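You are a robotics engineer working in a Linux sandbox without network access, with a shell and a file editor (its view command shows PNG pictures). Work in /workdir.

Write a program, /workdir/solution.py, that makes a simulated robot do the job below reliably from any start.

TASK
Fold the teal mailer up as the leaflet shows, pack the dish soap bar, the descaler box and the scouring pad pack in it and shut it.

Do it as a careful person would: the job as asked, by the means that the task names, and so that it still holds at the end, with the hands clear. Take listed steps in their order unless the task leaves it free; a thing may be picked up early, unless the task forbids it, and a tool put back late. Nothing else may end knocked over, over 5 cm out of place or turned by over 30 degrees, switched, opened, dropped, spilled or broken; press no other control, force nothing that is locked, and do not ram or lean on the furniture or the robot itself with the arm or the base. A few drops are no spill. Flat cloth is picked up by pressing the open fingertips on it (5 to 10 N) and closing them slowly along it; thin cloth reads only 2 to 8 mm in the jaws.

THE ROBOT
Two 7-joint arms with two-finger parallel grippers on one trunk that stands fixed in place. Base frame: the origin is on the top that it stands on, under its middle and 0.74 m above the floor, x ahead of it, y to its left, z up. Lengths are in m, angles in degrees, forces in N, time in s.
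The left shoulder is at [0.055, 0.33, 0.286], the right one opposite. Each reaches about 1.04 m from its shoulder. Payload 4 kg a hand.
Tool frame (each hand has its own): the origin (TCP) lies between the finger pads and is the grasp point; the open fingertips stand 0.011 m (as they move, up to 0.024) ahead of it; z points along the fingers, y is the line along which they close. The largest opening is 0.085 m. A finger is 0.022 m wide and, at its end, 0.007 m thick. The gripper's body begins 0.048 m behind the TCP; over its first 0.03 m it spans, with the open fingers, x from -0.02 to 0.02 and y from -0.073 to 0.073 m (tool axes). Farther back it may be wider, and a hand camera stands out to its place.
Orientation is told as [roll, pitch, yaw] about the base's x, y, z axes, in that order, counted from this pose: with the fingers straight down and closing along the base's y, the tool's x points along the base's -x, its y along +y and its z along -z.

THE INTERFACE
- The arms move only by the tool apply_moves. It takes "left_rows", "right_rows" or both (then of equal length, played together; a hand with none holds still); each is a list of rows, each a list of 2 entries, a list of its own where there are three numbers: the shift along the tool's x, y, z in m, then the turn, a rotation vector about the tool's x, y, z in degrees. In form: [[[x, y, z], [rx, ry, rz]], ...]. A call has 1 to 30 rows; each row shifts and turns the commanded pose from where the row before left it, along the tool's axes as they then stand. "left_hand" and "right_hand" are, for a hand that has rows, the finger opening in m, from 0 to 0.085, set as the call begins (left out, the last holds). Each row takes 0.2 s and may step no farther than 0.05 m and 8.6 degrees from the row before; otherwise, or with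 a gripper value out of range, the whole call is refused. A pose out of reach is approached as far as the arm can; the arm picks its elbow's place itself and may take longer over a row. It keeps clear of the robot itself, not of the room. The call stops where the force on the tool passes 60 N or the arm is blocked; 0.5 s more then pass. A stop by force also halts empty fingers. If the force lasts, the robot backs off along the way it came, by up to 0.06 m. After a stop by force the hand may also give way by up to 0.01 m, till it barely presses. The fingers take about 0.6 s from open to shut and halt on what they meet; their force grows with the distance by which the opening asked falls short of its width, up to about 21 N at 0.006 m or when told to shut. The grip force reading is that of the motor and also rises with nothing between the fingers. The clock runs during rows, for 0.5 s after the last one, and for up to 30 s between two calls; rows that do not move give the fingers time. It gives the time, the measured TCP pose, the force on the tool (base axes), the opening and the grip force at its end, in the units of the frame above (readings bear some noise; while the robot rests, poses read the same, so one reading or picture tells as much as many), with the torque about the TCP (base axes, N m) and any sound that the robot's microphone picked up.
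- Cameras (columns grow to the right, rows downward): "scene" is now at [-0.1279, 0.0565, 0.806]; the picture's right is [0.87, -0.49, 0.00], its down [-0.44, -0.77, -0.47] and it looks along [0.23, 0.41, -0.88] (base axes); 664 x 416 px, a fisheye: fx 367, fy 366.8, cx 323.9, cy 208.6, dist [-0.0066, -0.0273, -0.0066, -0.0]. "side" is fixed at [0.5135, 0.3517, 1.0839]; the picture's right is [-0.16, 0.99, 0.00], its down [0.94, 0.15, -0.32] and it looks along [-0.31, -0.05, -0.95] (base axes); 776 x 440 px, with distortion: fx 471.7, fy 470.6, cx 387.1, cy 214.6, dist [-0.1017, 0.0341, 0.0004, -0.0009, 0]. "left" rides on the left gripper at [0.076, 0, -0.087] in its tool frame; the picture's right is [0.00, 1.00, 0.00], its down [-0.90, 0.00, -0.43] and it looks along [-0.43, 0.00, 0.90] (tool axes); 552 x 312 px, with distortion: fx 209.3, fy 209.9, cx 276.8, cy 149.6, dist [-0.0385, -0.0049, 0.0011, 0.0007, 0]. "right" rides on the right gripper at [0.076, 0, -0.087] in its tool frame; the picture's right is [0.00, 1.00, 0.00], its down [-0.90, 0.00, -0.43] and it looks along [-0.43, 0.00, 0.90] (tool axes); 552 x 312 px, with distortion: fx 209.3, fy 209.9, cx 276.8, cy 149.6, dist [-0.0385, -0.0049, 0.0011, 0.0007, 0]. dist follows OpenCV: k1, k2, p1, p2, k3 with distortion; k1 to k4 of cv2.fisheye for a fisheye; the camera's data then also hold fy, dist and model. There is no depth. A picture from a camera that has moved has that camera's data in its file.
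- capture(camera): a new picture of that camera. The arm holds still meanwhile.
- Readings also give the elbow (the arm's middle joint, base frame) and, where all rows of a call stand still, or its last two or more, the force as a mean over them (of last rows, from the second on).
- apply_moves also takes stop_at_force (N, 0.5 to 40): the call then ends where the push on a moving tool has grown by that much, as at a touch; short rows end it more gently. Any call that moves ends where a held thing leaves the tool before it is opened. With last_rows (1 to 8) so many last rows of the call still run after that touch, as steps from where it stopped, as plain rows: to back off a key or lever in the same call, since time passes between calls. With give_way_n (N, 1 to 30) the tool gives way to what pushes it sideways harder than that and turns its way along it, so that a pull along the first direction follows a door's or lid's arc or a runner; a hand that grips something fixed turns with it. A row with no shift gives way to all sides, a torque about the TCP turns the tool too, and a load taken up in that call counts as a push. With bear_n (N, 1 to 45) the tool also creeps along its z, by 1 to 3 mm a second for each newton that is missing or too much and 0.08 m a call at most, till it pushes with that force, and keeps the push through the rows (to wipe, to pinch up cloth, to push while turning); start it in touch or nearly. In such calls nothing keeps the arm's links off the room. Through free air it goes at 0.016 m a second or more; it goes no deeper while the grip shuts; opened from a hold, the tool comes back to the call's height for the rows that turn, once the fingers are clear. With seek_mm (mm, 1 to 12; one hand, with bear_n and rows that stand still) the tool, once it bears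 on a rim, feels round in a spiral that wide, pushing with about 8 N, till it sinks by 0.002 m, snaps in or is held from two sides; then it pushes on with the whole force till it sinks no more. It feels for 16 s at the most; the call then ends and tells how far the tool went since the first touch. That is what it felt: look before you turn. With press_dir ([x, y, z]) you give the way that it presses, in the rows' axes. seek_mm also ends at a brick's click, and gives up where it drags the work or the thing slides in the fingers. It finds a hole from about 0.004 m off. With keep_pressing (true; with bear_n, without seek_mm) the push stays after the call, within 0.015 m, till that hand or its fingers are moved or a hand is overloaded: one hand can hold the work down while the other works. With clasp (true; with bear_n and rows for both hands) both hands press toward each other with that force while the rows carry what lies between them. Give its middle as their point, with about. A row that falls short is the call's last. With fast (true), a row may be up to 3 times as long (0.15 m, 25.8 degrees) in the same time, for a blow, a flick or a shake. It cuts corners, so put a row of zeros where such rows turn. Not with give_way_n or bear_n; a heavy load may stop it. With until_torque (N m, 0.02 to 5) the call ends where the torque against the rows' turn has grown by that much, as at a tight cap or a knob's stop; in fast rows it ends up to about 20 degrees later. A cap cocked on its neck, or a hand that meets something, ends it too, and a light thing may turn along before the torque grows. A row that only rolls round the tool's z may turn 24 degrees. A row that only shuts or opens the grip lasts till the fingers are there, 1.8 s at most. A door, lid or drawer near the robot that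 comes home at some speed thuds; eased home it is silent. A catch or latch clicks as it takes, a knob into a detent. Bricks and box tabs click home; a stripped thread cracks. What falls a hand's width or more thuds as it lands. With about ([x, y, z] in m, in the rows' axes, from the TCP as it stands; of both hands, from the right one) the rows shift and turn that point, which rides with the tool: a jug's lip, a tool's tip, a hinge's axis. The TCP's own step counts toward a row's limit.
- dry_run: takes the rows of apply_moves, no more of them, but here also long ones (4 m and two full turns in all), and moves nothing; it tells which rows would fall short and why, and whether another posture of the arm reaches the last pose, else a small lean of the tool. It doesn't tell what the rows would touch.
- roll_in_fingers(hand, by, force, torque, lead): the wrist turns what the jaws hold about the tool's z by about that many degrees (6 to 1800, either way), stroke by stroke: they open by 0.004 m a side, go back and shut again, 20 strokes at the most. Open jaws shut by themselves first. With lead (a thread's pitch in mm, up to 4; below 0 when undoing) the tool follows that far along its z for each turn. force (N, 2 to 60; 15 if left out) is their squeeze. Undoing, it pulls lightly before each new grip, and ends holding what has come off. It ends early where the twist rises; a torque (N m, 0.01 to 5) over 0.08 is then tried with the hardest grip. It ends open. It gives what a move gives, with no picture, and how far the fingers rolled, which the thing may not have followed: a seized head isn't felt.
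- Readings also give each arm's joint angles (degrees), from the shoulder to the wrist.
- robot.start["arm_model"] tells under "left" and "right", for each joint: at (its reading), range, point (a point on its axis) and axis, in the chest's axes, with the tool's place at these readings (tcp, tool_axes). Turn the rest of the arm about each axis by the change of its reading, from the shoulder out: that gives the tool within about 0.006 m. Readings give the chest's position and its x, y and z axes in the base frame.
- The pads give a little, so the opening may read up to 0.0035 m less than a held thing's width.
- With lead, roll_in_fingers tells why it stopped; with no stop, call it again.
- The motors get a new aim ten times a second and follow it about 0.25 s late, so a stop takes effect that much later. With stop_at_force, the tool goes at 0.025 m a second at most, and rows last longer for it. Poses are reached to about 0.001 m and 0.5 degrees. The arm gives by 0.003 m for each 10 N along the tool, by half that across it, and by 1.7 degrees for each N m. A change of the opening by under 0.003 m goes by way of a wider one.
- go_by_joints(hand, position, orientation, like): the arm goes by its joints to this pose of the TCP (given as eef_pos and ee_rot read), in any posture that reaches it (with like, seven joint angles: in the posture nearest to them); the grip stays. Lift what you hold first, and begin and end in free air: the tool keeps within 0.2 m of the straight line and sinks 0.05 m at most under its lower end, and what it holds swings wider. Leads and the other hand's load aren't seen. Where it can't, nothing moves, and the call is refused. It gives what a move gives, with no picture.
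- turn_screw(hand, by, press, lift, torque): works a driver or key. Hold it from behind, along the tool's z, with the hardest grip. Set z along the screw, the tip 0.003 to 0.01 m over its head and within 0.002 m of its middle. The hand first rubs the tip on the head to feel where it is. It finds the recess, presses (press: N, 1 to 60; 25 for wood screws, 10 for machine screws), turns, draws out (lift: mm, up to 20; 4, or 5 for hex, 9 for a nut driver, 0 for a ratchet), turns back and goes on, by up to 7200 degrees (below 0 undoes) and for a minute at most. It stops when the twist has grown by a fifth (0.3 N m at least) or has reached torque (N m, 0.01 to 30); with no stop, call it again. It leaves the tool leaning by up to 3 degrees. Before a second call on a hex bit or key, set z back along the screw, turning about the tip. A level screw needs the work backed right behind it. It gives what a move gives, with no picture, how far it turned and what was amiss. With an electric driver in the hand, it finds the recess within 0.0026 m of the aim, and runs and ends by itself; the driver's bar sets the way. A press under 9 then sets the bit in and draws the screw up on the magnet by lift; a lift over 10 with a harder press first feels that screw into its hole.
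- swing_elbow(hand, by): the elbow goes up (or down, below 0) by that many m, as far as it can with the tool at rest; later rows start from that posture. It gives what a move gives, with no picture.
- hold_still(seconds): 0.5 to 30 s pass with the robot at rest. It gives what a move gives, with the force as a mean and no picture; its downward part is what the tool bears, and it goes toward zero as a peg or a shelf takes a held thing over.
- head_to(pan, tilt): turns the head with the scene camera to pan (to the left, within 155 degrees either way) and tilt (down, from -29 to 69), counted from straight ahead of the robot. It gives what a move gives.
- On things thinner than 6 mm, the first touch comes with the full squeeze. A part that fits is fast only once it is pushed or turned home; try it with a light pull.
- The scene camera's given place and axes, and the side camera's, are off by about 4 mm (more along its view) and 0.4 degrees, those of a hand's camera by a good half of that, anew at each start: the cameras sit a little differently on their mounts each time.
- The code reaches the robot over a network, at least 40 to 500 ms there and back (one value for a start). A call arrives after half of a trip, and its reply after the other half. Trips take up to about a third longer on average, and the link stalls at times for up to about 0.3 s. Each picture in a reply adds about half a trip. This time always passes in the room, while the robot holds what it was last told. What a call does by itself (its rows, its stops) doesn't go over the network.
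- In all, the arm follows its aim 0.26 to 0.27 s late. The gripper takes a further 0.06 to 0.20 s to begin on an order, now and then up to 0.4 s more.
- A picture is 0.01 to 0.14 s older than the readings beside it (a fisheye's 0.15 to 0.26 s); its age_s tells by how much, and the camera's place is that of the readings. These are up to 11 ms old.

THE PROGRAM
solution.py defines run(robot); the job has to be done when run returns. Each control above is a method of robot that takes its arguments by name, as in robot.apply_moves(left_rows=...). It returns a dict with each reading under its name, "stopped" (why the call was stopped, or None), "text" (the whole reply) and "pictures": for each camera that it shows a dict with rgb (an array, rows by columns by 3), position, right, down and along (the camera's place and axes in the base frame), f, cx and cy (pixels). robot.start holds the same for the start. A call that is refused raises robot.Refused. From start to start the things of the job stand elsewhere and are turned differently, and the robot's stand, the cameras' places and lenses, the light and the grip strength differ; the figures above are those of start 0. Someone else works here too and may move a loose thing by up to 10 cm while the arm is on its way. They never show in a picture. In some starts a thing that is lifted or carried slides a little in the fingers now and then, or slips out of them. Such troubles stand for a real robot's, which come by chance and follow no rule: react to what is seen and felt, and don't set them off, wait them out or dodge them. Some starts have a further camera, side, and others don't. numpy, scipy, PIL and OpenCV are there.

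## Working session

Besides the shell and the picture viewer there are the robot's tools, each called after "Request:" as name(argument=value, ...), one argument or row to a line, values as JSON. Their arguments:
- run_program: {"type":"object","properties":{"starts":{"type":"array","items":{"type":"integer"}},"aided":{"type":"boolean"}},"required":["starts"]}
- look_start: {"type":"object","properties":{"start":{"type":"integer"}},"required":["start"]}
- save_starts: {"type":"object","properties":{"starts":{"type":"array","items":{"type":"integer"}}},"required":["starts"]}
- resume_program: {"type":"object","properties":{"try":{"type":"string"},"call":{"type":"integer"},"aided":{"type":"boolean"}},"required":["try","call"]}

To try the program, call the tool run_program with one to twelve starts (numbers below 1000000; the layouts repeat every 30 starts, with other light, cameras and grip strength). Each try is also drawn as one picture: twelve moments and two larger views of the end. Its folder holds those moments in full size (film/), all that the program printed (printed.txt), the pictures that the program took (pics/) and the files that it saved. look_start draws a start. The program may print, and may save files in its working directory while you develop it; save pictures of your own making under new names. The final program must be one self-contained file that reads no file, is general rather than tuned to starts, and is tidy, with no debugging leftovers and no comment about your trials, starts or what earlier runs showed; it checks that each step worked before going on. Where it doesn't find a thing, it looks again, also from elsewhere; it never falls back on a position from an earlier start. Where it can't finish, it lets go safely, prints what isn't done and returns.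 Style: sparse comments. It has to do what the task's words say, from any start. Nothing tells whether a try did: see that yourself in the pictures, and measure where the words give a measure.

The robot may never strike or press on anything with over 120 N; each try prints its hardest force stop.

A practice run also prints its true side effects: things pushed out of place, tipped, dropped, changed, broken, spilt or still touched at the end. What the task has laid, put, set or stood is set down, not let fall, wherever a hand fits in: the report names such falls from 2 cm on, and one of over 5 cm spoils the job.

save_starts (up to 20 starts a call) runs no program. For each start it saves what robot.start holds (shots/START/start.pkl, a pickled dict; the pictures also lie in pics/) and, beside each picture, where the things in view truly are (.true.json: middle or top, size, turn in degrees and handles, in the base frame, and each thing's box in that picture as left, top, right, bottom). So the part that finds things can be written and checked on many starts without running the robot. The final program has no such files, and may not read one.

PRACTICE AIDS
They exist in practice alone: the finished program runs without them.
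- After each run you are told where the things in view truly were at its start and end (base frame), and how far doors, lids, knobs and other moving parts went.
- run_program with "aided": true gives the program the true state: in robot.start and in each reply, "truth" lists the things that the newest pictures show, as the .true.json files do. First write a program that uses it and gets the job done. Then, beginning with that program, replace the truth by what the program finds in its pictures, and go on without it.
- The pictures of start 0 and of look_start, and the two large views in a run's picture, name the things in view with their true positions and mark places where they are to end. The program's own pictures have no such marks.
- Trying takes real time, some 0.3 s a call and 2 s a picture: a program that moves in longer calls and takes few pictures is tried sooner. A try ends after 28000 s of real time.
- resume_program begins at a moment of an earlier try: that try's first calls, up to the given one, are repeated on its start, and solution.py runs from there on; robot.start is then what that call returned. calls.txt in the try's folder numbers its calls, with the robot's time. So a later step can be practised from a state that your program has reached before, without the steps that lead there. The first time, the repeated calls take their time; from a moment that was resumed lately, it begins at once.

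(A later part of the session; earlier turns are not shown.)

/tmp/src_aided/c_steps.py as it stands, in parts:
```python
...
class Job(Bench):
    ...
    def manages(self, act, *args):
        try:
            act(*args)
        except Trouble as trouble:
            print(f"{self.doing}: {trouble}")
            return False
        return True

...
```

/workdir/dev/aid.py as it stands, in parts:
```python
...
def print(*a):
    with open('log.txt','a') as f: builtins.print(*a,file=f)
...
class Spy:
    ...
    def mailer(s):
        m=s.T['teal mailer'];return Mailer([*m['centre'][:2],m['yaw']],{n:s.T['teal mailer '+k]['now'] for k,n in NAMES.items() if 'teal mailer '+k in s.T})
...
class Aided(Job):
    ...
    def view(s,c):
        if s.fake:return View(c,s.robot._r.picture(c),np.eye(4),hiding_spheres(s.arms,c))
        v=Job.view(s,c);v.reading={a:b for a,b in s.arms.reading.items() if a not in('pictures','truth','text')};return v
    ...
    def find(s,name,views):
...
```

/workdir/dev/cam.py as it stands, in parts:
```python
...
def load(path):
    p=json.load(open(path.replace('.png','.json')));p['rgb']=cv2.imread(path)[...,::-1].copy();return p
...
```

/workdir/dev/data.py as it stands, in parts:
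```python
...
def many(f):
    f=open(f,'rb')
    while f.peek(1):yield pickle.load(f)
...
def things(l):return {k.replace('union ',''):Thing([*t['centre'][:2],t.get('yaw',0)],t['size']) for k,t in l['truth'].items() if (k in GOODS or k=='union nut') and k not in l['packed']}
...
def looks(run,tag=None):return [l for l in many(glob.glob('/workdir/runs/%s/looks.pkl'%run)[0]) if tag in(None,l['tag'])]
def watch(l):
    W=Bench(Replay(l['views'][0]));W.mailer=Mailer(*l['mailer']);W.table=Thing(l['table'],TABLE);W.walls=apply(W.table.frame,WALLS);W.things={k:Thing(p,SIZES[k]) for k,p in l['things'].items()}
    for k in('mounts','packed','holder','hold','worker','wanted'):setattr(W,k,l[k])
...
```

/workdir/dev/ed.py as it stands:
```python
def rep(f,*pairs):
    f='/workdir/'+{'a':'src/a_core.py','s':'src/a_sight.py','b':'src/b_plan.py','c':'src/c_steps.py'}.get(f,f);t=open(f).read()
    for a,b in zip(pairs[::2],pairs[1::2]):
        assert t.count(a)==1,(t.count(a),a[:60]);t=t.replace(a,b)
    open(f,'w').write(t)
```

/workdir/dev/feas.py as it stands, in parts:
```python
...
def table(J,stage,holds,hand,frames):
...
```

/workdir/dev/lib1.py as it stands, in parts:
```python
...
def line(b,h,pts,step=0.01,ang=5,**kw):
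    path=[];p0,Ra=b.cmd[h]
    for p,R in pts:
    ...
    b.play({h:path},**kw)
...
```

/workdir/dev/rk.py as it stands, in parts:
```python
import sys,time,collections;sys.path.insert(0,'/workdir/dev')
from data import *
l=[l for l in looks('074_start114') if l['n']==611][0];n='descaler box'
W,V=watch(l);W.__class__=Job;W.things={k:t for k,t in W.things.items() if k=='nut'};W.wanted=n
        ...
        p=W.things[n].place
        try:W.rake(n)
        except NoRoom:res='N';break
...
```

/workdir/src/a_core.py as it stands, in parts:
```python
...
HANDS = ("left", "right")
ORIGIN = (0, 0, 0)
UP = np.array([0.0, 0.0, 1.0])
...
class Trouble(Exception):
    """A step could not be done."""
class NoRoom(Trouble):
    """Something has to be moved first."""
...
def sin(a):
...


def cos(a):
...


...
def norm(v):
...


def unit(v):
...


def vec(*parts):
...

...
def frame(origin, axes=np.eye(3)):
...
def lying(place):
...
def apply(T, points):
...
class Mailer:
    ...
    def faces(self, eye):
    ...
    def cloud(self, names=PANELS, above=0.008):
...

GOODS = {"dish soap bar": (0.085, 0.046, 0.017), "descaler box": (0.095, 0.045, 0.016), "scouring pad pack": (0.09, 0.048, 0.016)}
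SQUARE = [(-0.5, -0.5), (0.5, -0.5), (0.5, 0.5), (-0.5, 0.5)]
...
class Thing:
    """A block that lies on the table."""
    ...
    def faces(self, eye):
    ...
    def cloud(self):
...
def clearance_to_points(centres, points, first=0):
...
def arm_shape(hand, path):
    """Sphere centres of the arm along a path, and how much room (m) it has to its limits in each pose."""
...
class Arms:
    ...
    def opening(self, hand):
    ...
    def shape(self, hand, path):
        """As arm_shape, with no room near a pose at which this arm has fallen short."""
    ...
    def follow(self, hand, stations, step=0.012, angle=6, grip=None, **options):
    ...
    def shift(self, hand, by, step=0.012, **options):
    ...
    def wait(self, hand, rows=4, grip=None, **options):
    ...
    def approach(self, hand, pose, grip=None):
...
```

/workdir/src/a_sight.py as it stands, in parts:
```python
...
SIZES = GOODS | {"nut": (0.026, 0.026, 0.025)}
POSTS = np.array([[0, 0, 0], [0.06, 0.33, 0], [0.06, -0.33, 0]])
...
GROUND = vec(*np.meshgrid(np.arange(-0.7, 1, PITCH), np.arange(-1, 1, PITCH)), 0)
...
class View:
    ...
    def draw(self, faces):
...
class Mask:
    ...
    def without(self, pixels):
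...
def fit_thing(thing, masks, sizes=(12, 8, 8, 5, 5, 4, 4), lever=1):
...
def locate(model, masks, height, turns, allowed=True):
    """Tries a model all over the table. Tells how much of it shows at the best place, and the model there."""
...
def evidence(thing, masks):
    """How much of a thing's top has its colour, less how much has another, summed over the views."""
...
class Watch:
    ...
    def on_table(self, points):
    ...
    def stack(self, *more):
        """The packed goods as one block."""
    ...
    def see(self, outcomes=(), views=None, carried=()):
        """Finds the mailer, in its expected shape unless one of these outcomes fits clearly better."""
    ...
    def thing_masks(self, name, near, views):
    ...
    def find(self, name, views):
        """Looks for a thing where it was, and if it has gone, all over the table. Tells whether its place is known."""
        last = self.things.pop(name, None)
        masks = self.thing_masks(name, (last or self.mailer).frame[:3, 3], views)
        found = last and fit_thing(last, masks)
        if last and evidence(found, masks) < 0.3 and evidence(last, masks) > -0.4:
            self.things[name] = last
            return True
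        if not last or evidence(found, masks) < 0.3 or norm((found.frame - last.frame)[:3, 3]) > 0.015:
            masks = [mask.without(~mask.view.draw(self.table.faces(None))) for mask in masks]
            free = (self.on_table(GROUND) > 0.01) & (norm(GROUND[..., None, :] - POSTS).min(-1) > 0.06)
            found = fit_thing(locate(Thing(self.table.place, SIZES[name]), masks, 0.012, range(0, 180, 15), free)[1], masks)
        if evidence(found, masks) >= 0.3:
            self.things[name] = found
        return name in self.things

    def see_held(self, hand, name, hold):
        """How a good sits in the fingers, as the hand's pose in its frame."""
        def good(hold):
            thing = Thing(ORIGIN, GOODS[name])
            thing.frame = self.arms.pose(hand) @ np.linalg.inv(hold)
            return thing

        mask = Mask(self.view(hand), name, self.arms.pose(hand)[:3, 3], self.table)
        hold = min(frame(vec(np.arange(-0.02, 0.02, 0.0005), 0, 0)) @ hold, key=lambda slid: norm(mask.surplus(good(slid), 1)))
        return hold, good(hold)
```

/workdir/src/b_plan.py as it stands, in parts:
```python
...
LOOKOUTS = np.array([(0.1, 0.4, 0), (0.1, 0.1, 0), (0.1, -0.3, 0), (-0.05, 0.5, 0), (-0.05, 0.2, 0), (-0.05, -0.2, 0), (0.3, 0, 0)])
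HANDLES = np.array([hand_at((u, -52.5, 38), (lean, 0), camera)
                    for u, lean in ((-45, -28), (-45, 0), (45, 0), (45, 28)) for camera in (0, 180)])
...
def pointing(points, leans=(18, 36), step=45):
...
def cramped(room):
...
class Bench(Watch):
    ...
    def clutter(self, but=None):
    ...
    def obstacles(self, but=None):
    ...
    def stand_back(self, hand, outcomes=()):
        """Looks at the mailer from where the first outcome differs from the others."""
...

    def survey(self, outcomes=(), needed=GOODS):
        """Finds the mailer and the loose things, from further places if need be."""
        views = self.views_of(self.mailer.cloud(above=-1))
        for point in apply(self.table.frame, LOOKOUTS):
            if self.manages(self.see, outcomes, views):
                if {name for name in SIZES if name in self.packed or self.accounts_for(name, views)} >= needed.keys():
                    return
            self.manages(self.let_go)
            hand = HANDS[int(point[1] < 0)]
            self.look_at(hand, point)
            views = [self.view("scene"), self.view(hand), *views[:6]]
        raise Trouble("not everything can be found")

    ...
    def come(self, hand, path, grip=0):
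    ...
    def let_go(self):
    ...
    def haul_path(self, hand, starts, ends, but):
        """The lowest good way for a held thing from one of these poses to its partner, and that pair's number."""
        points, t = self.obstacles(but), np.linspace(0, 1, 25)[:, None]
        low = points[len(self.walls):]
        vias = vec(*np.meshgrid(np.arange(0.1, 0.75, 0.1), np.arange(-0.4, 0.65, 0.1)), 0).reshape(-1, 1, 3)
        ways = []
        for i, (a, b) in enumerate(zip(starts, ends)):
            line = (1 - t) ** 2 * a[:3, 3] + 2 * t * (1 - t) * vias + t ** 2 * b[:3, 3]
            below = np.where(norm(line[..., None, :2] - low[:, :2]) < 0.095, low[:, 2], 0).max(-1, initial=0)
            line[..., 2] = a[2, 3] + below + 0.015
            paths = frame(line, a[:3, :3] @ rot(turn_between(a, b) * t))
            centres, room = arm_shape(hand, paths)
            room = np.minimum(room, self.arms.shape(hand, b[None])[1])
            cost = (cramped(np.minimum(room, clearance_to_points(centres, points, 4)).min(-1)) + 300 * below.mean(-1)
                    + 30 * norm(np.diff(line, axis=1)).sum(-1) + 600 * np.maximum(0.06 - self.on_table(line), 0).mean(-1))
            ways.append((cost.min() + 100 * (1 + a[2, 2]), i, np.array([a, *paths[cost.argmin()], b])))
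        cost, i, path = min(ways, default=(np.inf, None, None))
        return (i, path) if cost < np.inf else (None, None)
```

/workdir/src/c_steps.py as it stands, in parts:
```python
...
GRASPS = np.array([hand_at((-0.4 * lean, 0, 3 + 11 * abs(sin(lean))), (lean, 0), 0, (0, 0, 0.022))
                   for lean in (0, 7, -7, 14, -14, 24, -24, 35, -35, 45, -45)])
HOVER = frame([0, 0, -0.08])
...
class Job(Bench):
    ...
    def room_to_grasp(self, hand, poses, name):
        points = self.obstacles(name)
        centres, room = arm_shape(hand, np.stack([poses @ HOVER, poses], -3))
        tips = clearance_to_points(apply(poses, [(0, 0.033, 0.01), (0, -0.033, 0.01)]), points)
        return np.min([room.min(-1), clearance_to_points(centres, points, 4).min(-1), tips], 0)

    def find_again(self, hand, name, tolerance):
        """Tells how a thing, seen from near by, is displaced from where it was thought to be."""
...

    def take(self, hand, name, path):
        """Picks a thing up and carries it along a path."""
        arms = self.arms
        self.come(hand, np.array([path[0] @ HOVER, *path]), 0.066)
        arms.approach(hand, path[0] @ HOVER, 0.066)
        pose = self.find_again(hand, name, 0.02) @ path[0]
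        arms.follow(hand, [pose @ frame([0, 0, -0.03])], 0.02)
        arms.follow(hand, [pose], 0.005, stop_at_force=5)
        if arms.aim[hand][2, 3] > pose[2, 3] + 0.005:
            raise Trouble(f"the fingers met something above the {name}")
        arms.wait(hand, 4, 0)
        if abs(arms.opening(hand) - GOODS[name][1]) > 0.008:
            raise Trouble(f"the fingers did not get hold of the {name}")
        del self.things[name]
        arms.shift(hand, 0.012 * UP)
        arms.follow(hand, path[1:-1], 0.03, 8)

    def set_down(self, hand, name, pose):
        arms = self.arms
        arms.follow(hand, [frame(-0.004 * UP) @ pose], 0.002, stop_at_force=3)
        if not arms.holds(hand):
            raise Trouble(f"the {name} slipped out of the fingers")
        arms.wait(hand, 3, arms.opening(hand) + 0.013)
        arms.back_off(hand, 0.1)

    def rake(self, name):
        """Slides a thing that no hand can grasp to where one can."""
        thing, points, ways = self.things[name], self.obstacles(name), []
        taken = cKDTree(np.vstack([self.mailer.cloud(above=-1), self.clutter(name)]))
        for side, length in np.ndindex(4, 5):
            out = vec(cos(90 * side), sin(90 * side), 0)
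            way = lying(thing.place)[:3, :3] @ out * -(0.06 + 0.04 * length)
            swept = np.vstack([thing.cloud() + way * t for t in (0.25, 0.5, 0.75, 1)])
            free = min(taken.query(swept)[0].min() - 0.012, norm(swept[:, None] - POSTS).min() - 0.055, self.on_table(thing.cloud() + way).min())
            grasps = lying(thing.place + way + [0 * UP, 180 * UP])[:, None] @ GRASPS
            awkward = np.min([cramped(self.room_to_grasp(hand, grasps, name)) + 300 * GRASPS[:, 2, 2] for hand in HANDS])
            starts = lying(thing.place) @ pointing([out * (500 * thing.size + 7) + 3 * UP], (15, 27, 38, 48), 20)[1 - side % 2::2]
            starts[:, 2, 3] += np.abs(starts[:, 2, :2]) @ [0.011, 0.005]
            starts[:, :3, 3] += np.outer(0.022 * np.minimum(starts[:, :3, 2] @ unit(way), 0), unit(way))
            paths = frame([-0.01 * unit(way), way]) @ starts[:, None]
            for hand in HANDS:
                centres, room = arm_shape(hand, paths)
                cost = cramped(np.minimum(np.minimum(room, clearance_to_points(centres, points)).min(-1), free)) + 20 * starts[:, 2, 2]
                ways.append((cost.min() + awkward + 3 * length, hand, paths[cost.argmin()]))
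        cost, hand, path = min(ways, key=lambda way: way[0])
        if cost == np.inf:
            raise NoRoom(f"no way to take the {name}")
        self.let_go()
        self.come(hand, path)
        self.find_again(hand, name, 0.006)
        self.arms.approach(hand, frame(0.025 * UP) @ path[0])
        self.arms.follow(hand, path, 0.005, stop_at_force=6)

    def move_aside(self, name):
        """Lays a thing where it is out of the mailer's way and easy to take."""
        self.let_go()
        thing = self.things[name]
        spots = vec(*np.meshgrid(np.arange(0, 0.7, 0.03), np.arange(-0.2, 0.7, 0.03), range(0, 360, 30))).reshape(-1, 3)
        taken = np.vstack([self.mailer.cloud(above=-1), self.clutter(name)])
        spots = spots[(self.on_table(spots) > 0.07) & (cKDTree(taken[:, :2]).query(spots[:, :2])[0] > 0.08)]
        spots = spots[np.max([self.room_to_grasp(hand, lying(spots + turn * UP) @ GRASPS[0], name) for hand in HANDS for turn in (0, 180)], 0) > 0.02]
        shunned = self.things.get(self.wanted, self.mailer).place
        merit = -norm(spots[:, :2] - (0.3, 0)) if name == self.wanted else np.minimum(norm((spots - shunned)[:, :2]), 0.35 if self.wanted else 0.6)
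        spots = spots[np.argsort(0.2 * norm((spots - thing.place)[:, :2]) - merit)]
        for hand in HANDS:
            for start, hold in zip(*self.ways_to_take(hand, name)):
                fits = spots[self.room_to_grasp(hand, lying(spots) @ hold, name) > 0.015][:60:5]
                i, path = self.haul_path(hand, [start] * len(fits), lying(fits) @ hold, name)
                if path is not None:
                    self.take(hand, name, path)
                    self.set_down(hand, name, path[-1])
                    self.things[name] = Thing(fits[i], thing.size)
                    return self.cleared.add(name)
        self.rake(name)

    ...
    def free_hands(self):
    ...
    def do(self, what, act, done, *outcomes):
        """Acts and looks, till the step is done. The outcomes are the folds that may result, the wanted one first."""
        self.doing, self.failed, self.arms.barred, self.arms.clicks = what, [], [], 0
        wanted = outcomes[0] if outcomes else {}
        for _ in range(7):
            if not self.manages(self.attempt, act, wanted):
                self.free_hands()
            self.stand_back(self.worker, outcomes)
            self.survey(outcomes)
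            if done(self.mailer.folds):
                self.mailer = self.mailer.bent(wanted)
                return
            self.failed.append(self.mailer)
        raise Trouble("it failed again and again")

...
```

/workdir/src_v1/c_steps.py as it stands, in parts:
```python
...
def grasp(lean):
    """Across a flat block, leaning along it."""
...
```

```bash
cd /workdir; export OMP_NUM_THREADS=1 OPENBLAS_NUM_THREADS=1; cat > /tmp/e.py <<'E'
import sys,re;sys.path.insert(0,'/workdir/dev')
from ed import rep
t=open('/workdir/src/c_steps.py').read()
old=t[t.index('    def take(self'):t.index('    def set_down')]
rep('c',old,'''    def grasp(self, hand, name, path):
        arms = self.arms
        self.come(hand, np.array([path[0] @ HOVER, *path]), 0.066)
        arms.approach(hand, path[0] @ HOVER, 0.066)
        pose = self.find_again(hand, name, 0.02) @ path[0]
        arms.follow(hand, [pose @ frame([0, 0, -0.03])], 0.02)
        arms.follow(hand, [pose], 0.005, stop_at_force=5)
        if arms.aim[hand][2, 3] > pose[2, 3] + 0.005:
            raise Trouble(f"the fingers met something above the {name}")
        arms.wait(hand, 4, 0)
        if abs(arms.opening(hand) - GOODS[name][1]) > 0.008:
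            raise Trouble(f"the fingers did not get hold of the {name}")

    def take(self, hand, name, path):
        """Picks a thing up and carries it along a path."""
        self.grasp(hand, name, path)
        del self.things[name]
        self.arms.shift(hand, 0.012 * UP)
        self.arms.follow(hand, path[1:-1], 0.022, 8)

''')
old=t[t.index('    def rake(self'):t.index('    def move_aside')]
rep('c',old,'''    def ways_to_rake(self, name):
        """Yields cost, hand, path and whether it pulls by an end or pushes with a fingertip."""
        thing, points = self.things[name], self.obstacles(name)
        taken = cKDTree(np.vstack([self.mailer.cloud(above=-1), self.clutter(name)]))
        both_ways = lying(thing.place + [0 * UP, 180 * UP])[:, None]
        pulls = np.concatenate([both_ways @ frame([end, 0, 0]) @ GRASPS for end in (0.034, -0.034)]).reshape(-1, 4, 4)
        for side, length in np.ndindex(4, 5):
            out = vec(cos(90 * side), sin(90 * side), 0)
            way = thing.frame[:3, :3] @ out * -(0.06 + 0.04 * length)
            swept = thing.cloud() + np.linspace(0 * way, way, 6)[:, None]
            gaps = np.array([taken.query(swept)[0] - 0.012, norm(swept[..., None, :] - POSTS).min(-1) - 0.055, self.on_table(swept)]).min(-1)
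            free = np.maximum(gaps, np.minimum(gaps - gaps[:, :1] + 0.008, 0.002))[:, 1:].min()
            awkward = np.min([cramped(self.room_to_grasp(hand, frame(way) @ both_ways @ GRASPS, name)) + 300 * GRASPS[:, 2, 2] for hand in HANDS])
            awkward = min(awkward, 500 * norm((thing.place + way)[:2] - (0.3, 0.15)))
            pushes = thing.frame @ pointing([out * (500 * thing.size + 17) + 3 * UP], (15, 27, 38, 48), 20)[1 - side % 2::2]
            pushes[:, 2, 3] += np.abs(pushes[:, 2, :2]) @ [0.011, 0.005]
            pushes[:, :3, 3] += np.outer(0.022 * np.minimum(pushes[:, :3, 2] @ unit(way), 0), unit(way))
            for hand in HANDS:
                for starts, slack, space in ((pushes, 0.01, free), (pulls, 0, np.minimum(self.room_to_grasp(hand, pulls, name), free))):
                    paths = frame([0 * way, way + slack * unit(way)]) @ starts[:, None]
                    centres, room = self.arms.shape(hand, paths)
                    cost = cramped(np.minimum(np.minimum(room, clearance_to_points(centres, points, 4 * (not slack))).min(-1), space)) + 20 * starts[:, 2, 2]
                    yield cost.min() + awkward + 3 * length, hand, paths[cost.argmin()], starts is pulls

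    def rake(self, name):
        """Slides a thing that no hand can lift towards where one can."""
        arms = self.arms
        cost, hand, path, pull = min(self.ways_to_rake(name), key=lambda way: way[0])
        if cost == np.inf:
            raise NoRoom(f"no way to take the {name}")
        self.let_go()
        if pull:
            self.grasp(hand, name, path)
            arms.shift(hand, (path[1] - path[0])[:3, 3], 0.005, stop_at_force=8)
            self.set_down(hand, name, arms.aim[hand])
        else:
            self.come(hand, path)
            self.find_again(hand, name, 0.006)
            arms.approach(hand, frame(0.025 * UP) @ path[0])
            arms.follow(hand, path, 0.005, stop_at_force=6)

''')
rep('c','''        centres, room = arm_shape(hand, np.stack([poses @ HOVER, poses], -3))
        tips = clearance_to_points(apply(poses, [(0, 0.033, 0.01), (0, -0.033, 0.01)]), points)
        return np.min([room.min(-1), clearance_to_points(centres, points, 4).min(-1), tips], 0)
''','''        centres, room = self.arms.shape(hand, np.stack([poses @ HOVER, poses], -3))
        tips = apply(poses, [(0, 0.033, 0.01), (0, -0.033, 0.01)])
        return np.min([room.min(-1), clearance_to_points(centres, points, 4).min(-1), clearance_to_points(tips, points),
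                       clearance_to_points(tips, POSTS) - 0.04], 0)
''','''        for _ in range(7):
            if not self.manages(self.attempt, act, wanted):
                self.free_hands()
            self.stand_back(self.worker, outcomes)
            self.survey(outcomes)
''','''        for attempt in range(8):
            went_well = self.manages(self.attempt, act, wanted)
            near = self.arms.pose(self.worker)[:3, 3] * [1, 1, 0]
            if not went_well:
                self.free_hands()
            if attempt == 4:
                self.things.pop(self.wanted, None)
            self.stand_back(self.worker, outcomes)
            self.survey(outcomes, first=[near])
''')
rep('b','''def survey(self, outcomes=(), needed=GOODS):''','''def survey(self, outcomes=(), needed=GOODS, first=()):''',
'''        for point in apply(self.table.frame, LOOKOUTS):''','''        for point in [*first, *apply(self.table.frame, LOOKOUTS), *BEHIND_POSTS]:''',
'''HANDLES = np''','''BEHIND_POSTS = np.array([(0, 0.42, 0), (-0.03, 0.24, 0), (-0.05, -0.1, 0), (0.2, 0.2, 0)])
HANDLES = np''',
'''        low = points[len(self.walls):]
''','''        low, shunned = points[len(self.walls):], self.things.get("nut", Thing((9, 9, 0), ORIGIN)).place[:2]
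''','''600 * np.maximum(0.06 - self.on_table(line), 0).mean(-1))''','''600 * np.maximum(0.06 - self.on_table(line), 0).mean(-1)
                    + 1000 * np.maximum(0.14 - norm(line[..., :2] - shunned), 0).mean(-1))''')
rep('s','POSTS).min(-1) > 0.06)','POSTS).min(-1) > 0.045)')
E
python3 /tmp/e.py
sed -i 's/^        try:W.rake(n)/        c,h,P,pull=min(W.ways_to_rake(n),key=lambda w:w[0])/; s/^        except NoRoom:res=.N.;break/        if c==np.inf:res="N";break/; s/^        w=(got.*/        w=(P[-1]-P[0])[:3,3];W.things[n]=t.moved(p+w-.01*unit(w)*(not pull))/' dev/rk.py;  python3 dev/rk.py 0 150 | tail -50
```

```text
1 [-21. 309.   3.] 35 N
1 [-22. 382.   8.] 49 N
1 [-26. 433.  44.] 111 N
1 [ -4. 337. 103.] 38 N
0 [-34. -82. 121.] 49 N
0 [-30. -49. 159.] 34 N
0 [-56. -51.  91.] 34 N
1 [ -8. 299. 139.] 46 N
1 [  5. 413.  15.] 72 N
1 [-10. 324.  78.] 45 N
1 [ -0. 299.  96.] 41 F
1 [-20. 377. 135.] 42 N
0 [ -31. -113.  110.] 66 N
1 [ -6. 401.  79.] 57 N
1 [  3. 367.  73.] 44 F
1 [-24. 400.  66.] 83 N
1 [-33. 275.  81.] 64 N
0 [-38.  88.  50.] 63 N
1 [ 10. 291. 154.] 35 N
1 [-30. 303. 174.] 41 N
1 [-27. 442.  19.] 112 N
(0, 0) {'0': 2, '1': 3}
(0, 2) {'0': 1, '1': 9, 'N': 2}
(0, 4) {'0': 9, '1': 8, 'N': 1}
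(0, 6) {'0': 10, '1': 9, 'N': 2}
(0, 8) {'0': 21, '1': 3}
(1, 0) {'1': 8, 'N': 2}
(1, 2) {'0': 7, '1': 11, 'N': 6}
(1, 4) {'0': 7, '1': 12, 'F': 2, 'N': 6}
(1, 6) {'0': 17, '1': 13, '2': 1, 'N': 2}
(1, 8) {'0': 34, '1': 9, 'N': 3}
```

```bash
cd /workdir; export OMP_NUM_THREADS=1 OPENBLAS_NUM_THREADS=1; cat > /tmp/t.py <<'E'
import sys;sys.path.insert(0,'/workdir/dev')
from data import *
l=[l for l in looks('074_start114') if l['n']==611][0];n='dish soap bar'
W,V=watch(l);W.__class__=Job;print(W.find(n,V),W.things.get(n) and W.things[n].place)
for p in([.038,.387,106],[.008,.476,107]):
    W.things[n]=Thing(p,SIZES[n]);c,h,P,pull=min(W.ways_to_rake(n),key=lambda w:w[0]);print(c,h,pull,P[:,:3,3].round(3),P[0,:3,2].round(2))
E
python3 /tmp/t.py; cat dev/fk; dev/mk e30; timeout 550 dev/fk "22,11" "25,24" 2>&1 | tail -20 | cut -c1-250
```

```text
True [ 0.12441397  0.61490647 55.32196067]
200.87121818087664 left False [[-0.009  0.388  0.029]
 [ 0.097  0.418  0.029]] [ 0.36 -0.5  -0.79]
-220.56748569241313 left False [[-0.034  0.469  0.029]
 [ 0.148  0.525  0.029]] [ 0.16 -0.21 -0.97]
#!/bin/bash
# dev/fk "a,b" "c,d" [filter]
cd /workdir; F=${3:-"python3 /workdir/dev/fsum.py"}
python3 dev/fake.py s "($1,)" "$F" > /tmp/f1.txt 2>&1 &
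python3 dev/fake.py s "($2,)" "$F" > /tmp/f2.txt 2>&1; wait; cat /tmp/f1.txt /tmp/f2.txt
22 |rafr d d R25 |raba c R18 <68> <92> |foea c R23 |rosi c R26 |losi c R38 |foea c L23 |rosi c L29 |losi c L26 |crtu L106 |fowi R27 |fowi c L35 |padi <rake r> <aside di 23 34 45> R15 |pade L34 |pasc R19 |shli c R28 <DONE 0.0>
11 |rafr d d R30 |raba c R18 <81> <86> |foea c c R23 |rosi c R25 |losi c R66 |foea c L23 |rosi c L29 |losi c L27 |crtu L107 |fowi R25 |fowi L35 |padi <packing the dish soap bar: the fingers did not get hold of the dish soap bar> <packing the dish soa
123.6 s
25 |rafr d d L31 |raba c R18 <112> <118> |foea c R23 |rosi c c R41 |losi c L60 |foea c R22 |rosi R41 |losi c R29 |crtu R83 |fowi c R47 |fowi L100 |padi L68 |pade L85 |pasc <aside sc 15 10 30> |shli c R64 <DONE 0.0>
24 |rafr d d L31 |raba c R18 <108> <115> |foea c R23 |rosi c L26 |losi c L36 |foea c R23 |rosi c R41 |losi c R37 |crtu c R83 |fowi c R46 |fowi L100 |padi <rake l> <aside di -1 53 107> |pade L78 |pasc R85 |shli c R80 <DONE 0.0>
119.4 s
```

```bash
cd /workdir; export OMP_NUM_THREADS=1 OPENBLAS_NUM_THREADS=1; grep -n 'GOODS\|centre' dev/fake.py | cut -c1-260; cat > dev/fp.py <<'E'
import sys,time;sys.path.insert(0,'/workdir/dev')
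from data import *
rng=np.random.default_rng(0);out=[]
for d in sorted(glob.glob('/workdir/runs/07[134]_start*'))[int(sys.argv[1])::2]:
    L=[l for l in many(d+'/looks.pkl') if l['tag']=='see' and l['doing'].startswith(('folding a wing','packing the dish')) and 'dish soap bar' in l['things']]
    for l in L[::2]:
        W,V=watch(l);row=[d[-3:],l['n']]
        for n in list(GOODS)[:1+2*(l is L[0])]:
            t=things(l)[n];free=(W.on_table(GROUND) > 0.01) & (norm(GROUND[..., None, :] - POSTS).min(-1) > 0.045)
            for erode in(0,1)[:1+(n[1]=='i')]:
                M=[m.without(~m.view.draw(W.table.faces(None))|np.uint8(255*erode*m.view.hidden)) for m in W.thing_masks(n,t.frame[:3,3],V)]
                e=evidence(fit_thing(t,M),M)
                M=[m.without(m.view.draw(Thing(t.place,t.size*1.3).faces(0))) for m in M]
                s,f=locate(Thing(W.table.place,SIZES[n]),M,.012,range(0,180,15),free);f=fit_thing(f,M)
                out.append((n[:2],erode,e,evidence(f,M),d[-3:],l['n']))
pickle.dump(out,open('/tmp/fp%s.pkl'%sys.argv[1],'wb'))
E
(timeout 560 python3 dev/fp.py 0 & timeout 560 python3 dev/fp.py 1; wait); cat > /tmp/t.py <<'E'
import pickle,numpy as np
o=sum([pickle.load(open('/tmp/fp%d.pkl'%i,'rb')) for i in(0,1)],[])
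for k in sorted({x[:2] for x in o}):
    v=[x for x in o if x[:2]==k];print(k,len(v),'true',np.percentile([x[2] for x in v],[5,10,20,30,50,80]).round(2),'false',[(round(float(x[3]),2),x[4],x[5]) for x in sorted(v,key=lambda x:-x[3])[:7]])
E
python3 /tmp/t.py
```

```text
42:            n=N%30;os.system('rm -f *');T=cam.truth((n+30)%60) if n%30<10 else {};T.update(cam.truth(n));T.setdefault('union nut',dict(centre=[.31,.42 if n==0 else .32,.01],size=[.028,.028,.025]));r=cam.start(n);r['n']=N;r.pop('pictures')
('de', 0) 25 true [0.18 0.78 0.94 0.94 0.98 1.2 ] false [(0.12, '114', 525), (0.11, '131', 748), (0.05, '100', 580), (0.04, '133', 556), (0.02, '124', 668), (0.02, '118', 567), (0.0, '104', 790)]
('di', 0) 101 true [0.   0.05 0.57 0.77 0.94 0.98] false [(0.44, 't92', 589), (0.42, '105', 616), (0.41, 't92', 611), (0.39, '105', 560), (0.39, '125', 605), (0.39, '125', 628), (0.38, '114', 653)]
('di', 1) 101 true [0.   0.02 0.47 0.7  0.94 0.98] false [(0.28, 't92', 589), (0.27, 't98', 645), (0.26, '108', 605), (0.24, '139', 702), (0.24, '108', 627), (0.24, '105', 560), (0.24, 't92', 611)]
('sc', 0) 25 true [0.68 0.77 0.93 0.95 0.97 1.86] false [(0.09, 't98', 623), (0.03, '106', 620), (0.0, '100', 580), (0.0, '104', 790), (0.0, 't96', 532), (0.0, '102', 575), (0.0, '108', 605)]
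```

```bash
cd /workdir; export OMP_NUM_THREADS=1 OPENBLAS_NUM_THREADS=1; cat > /tmp/e.py <<'E'
import sys,re;sys.path.insert(0,'/workdir/dev')
from ed import rep
t=open('/workdir/src/a_sight.py').read()
old=t[t.index('        found = last and fit_thing'):t.index('    def see_held')]
rep('s',old,'''        if last:
            found = fit_thing(last, masks)
            shows = evidence(found, masks) >= 0.3
            if norm((found.frame - last.frame)[:3, 3]) < 0.015 if shows else evidence(last, masks) > -0.4:
                self.things[name] = found if shows else last
                return True
        masks = [mask.without(~mask.view.draw(self.table.faces(None)) | np.uint8(255 * mask.view.hidden)) for mask in masks]
        free = (self.on_table(GROUND) > 0.01) & (norm(GROUND[..., None, :] - POSTS).min(-1) > 0.045)
        found = fit_thing(locate(Thing(self.table.place, SIZES[name]), masks, 0.012, range(0, 180, 15), free)[1], masks)
        if evidence(found, masks) > 0.4 and max(evidence(found, [mask]) for mask in masks) > 0.33:
            self.things[name] = found
        return name in self.things

''')
E
python3 /tmp/e.py; cat dev/fake.py | sed -n 1,40p | cut -c1-220; cat > /tmp/t.py <<'E'
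import sys;sys.path.insert(0,'/workdir/dev')
from data import *
for d in sorted(glob.glob('/workdir/runs/07[4]_start*')):
    l=next(many(d+'/looks.pkl'));W,V=watch(l);T={}
    for k in many(d+'/looks.pkl'):
        T=things(k)|T
        if len(T)==4:break
    W.see((),V);print(d[-3:],[(n[:2],round(1e3*norm((W.things[n].place-T[n].place)[:2])) if W.find(n,V) else None) for n in SIZES])
E
python3 /tmp/t.py
```

```text
# kinematic stand-in: python3 dev/fake.py RUN [end]   (state at that run's beginning, or end)
import traceback,sys,os,glob,pickle,time
g={};exec(compile(open('/workdir/solution.py').read(),'solution.py','exec'),g);globals().update({k:v for k,v in g.items() if k not in('print','run')})
def many(f):
    o=[];f=open(f,'rb')
    while f.peek(1):o.append(pickle.load(f))
    return o
def ik(h,T,q):
    for _ in range(4):
        P=forward(h,q+np.vstack([np.zeros(7),np.eye(7)*.01]))[0]
        E=np.array([np.r_[(T-p)[:3,3],0.3*Rotation.from_matrix(T[:3,:3]@p[:3,:3].T).as_rotvec()] for p in P]);J=(E[0]-E[1:]).T/.01
        q=np.clip(q+J.T@np.linalg.solve(J@J.T+1e-8*np.eye(6),E[0]),[-175,-126,-175,2,-175,-117,-175],[175,126,175,145,175,117,175])
    return q
class Fake:
    class Refused(Exception):pass
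    def __init__(s,r,truth):
        s.r=dict(r,stopped=None,text='time_s',truth=[dict(v,name=k) for k,v in truth.items()]);s.start=dict(s.r)
    def put(s,h,T,q):
        q=ik(h,T,np.array(q,float)*SENSE[h]);F=forward(h,q)[0]
        s.r.update({h+'_eef_pos':F[:3,3],h+'_ee_rot':Rotation.from_matrix(F[:3,:3]@DOWNWARD).as_euler('xyz',degrees=True),h+'_joint angles':q*SENSE[h],h+'_elbow':forward(h,q)[1]})
    def apply_moves(s,**k):
        st=[f.name for f in traceback.extract_stack()];touch='feel' in st
        for h in HANDS:
            T=frame(s.r[h+'_eef_pos'],Rotation.from_euler('xyz',s.r[h+'_ee_rot'],degrees=True).as_matrix()@DOWNWARD)
            for a,b in k.get(h+'_rows',[])[:8 if touch else 99]:
                if norm(a)>.05 or norm(b)>8.6:raise s.Refused('row too long')
                T=T@frame(a,rot(b));s.put(h,T,s.r[h+'_joint angles'])
            if h+'_hand' in k:s.r[h+'_gripper_width']=max(k[h+'_hand'],.003 if 'grip_card' in st else .046 if 'take' in st and 'come' not in st else 0)
            if h+'_rows' in k:s.r[h+'_wrist_force']=[0,0,k.get('bear_n',0)]
        return dict(s.r,stopped='as much as was asked' if touch else None,text='time_s click' if k.get('bear_n')==18 else 'time_s')
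    def go_by_joints(s,hand,position,orientation,like):
        s.put(hand,frame(position,Rotation.from_euler('xyz',orientation,degrees=True).as_matrix()@DOWNWARD),like);return dict(s.r)
    def picture(s,c):
        T=frame(s.r[c+'_eef_pos'],Rotation.from_euler('xyz',s.r[c+'_ee_rot'],degrees=True).as_matrix()@DOWNWARD) if c in HANDS else frame([0,0,.8],DOWNWARD);R=T[:3,:3]
        return dict(rgb=np.full((312,552,3),50,np.uint8),position=apply(T,[LENS])[0],right=R@[0,1,0],down=R@[-.903,0,-.43],along=R@[-.43,0,.903],f=209,fy=209,cx=276,cy=150,dist=[-.04,0,0,0,0],model='x')
    def __getattr__(s,k): return lambda **kw:dict(s.r)
if __name__=='__main__':
    D='/tmp/fk%d'%os.getpid();os.makedirs(D);os.chdir(D);t=time.time()
    if sys.argv[1]=='s':
        sys.path.insert(0,'/workdir/dev');import cam
114 [('di', 5), ('de', 2), ('sc', 4), ('nu', 4)]
120 [('di', 0), ('de', 4), ('sc', 2), ('nu', 1)]
121 [('di', 3), ('de', 5), ('sc', 2), ('nu', 2)]
123 [('di', 11), ('de', 12), ('sc', 14), ('nu', 11)]
124 [('di', 4), ('de', 4), ('sc', 6), ('nu', 3)]
125 [('di', 5), ('de', 6), ('sc', 4), ('nu', 4)]
129 [('di', 6), ('de', 2), ('sc', 2), ('nu', 3)]
131 [('di', 7), ('de', 6), ('sc', 7), ('nu', 6)]
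133 [('di', 4), ('de', 5), ('sc', 3), ('nu', 5)]
139 [('di', 6), ('de', 4), ('sc', 4), ('nu', 4)]
140 [('di', 5), ('de', 5), ('sc', 3), ('nu', 3)]
141 [('di', 1), ('de', 1), ('sc', 2), ('nu', 2)]
```

```bash
cd /workdir && cat dev/mk && dev/mk e30 && wc solution.py src/*.py && python -m py_compile solution.py
```

```text
#!/bin/bash
cd /workdir; cat src/*.py dev/aid.py dev/$1.py > solution.py
  1930  11446 101360 solution.py
   506   2750  22392 src/a_core.py
   308   2076  16923 src/a_sight.py
   427   2528  23148 src/b_plan.py
   557   3589  30078 src/c_steps.py
  3728  22389 193901 total
```

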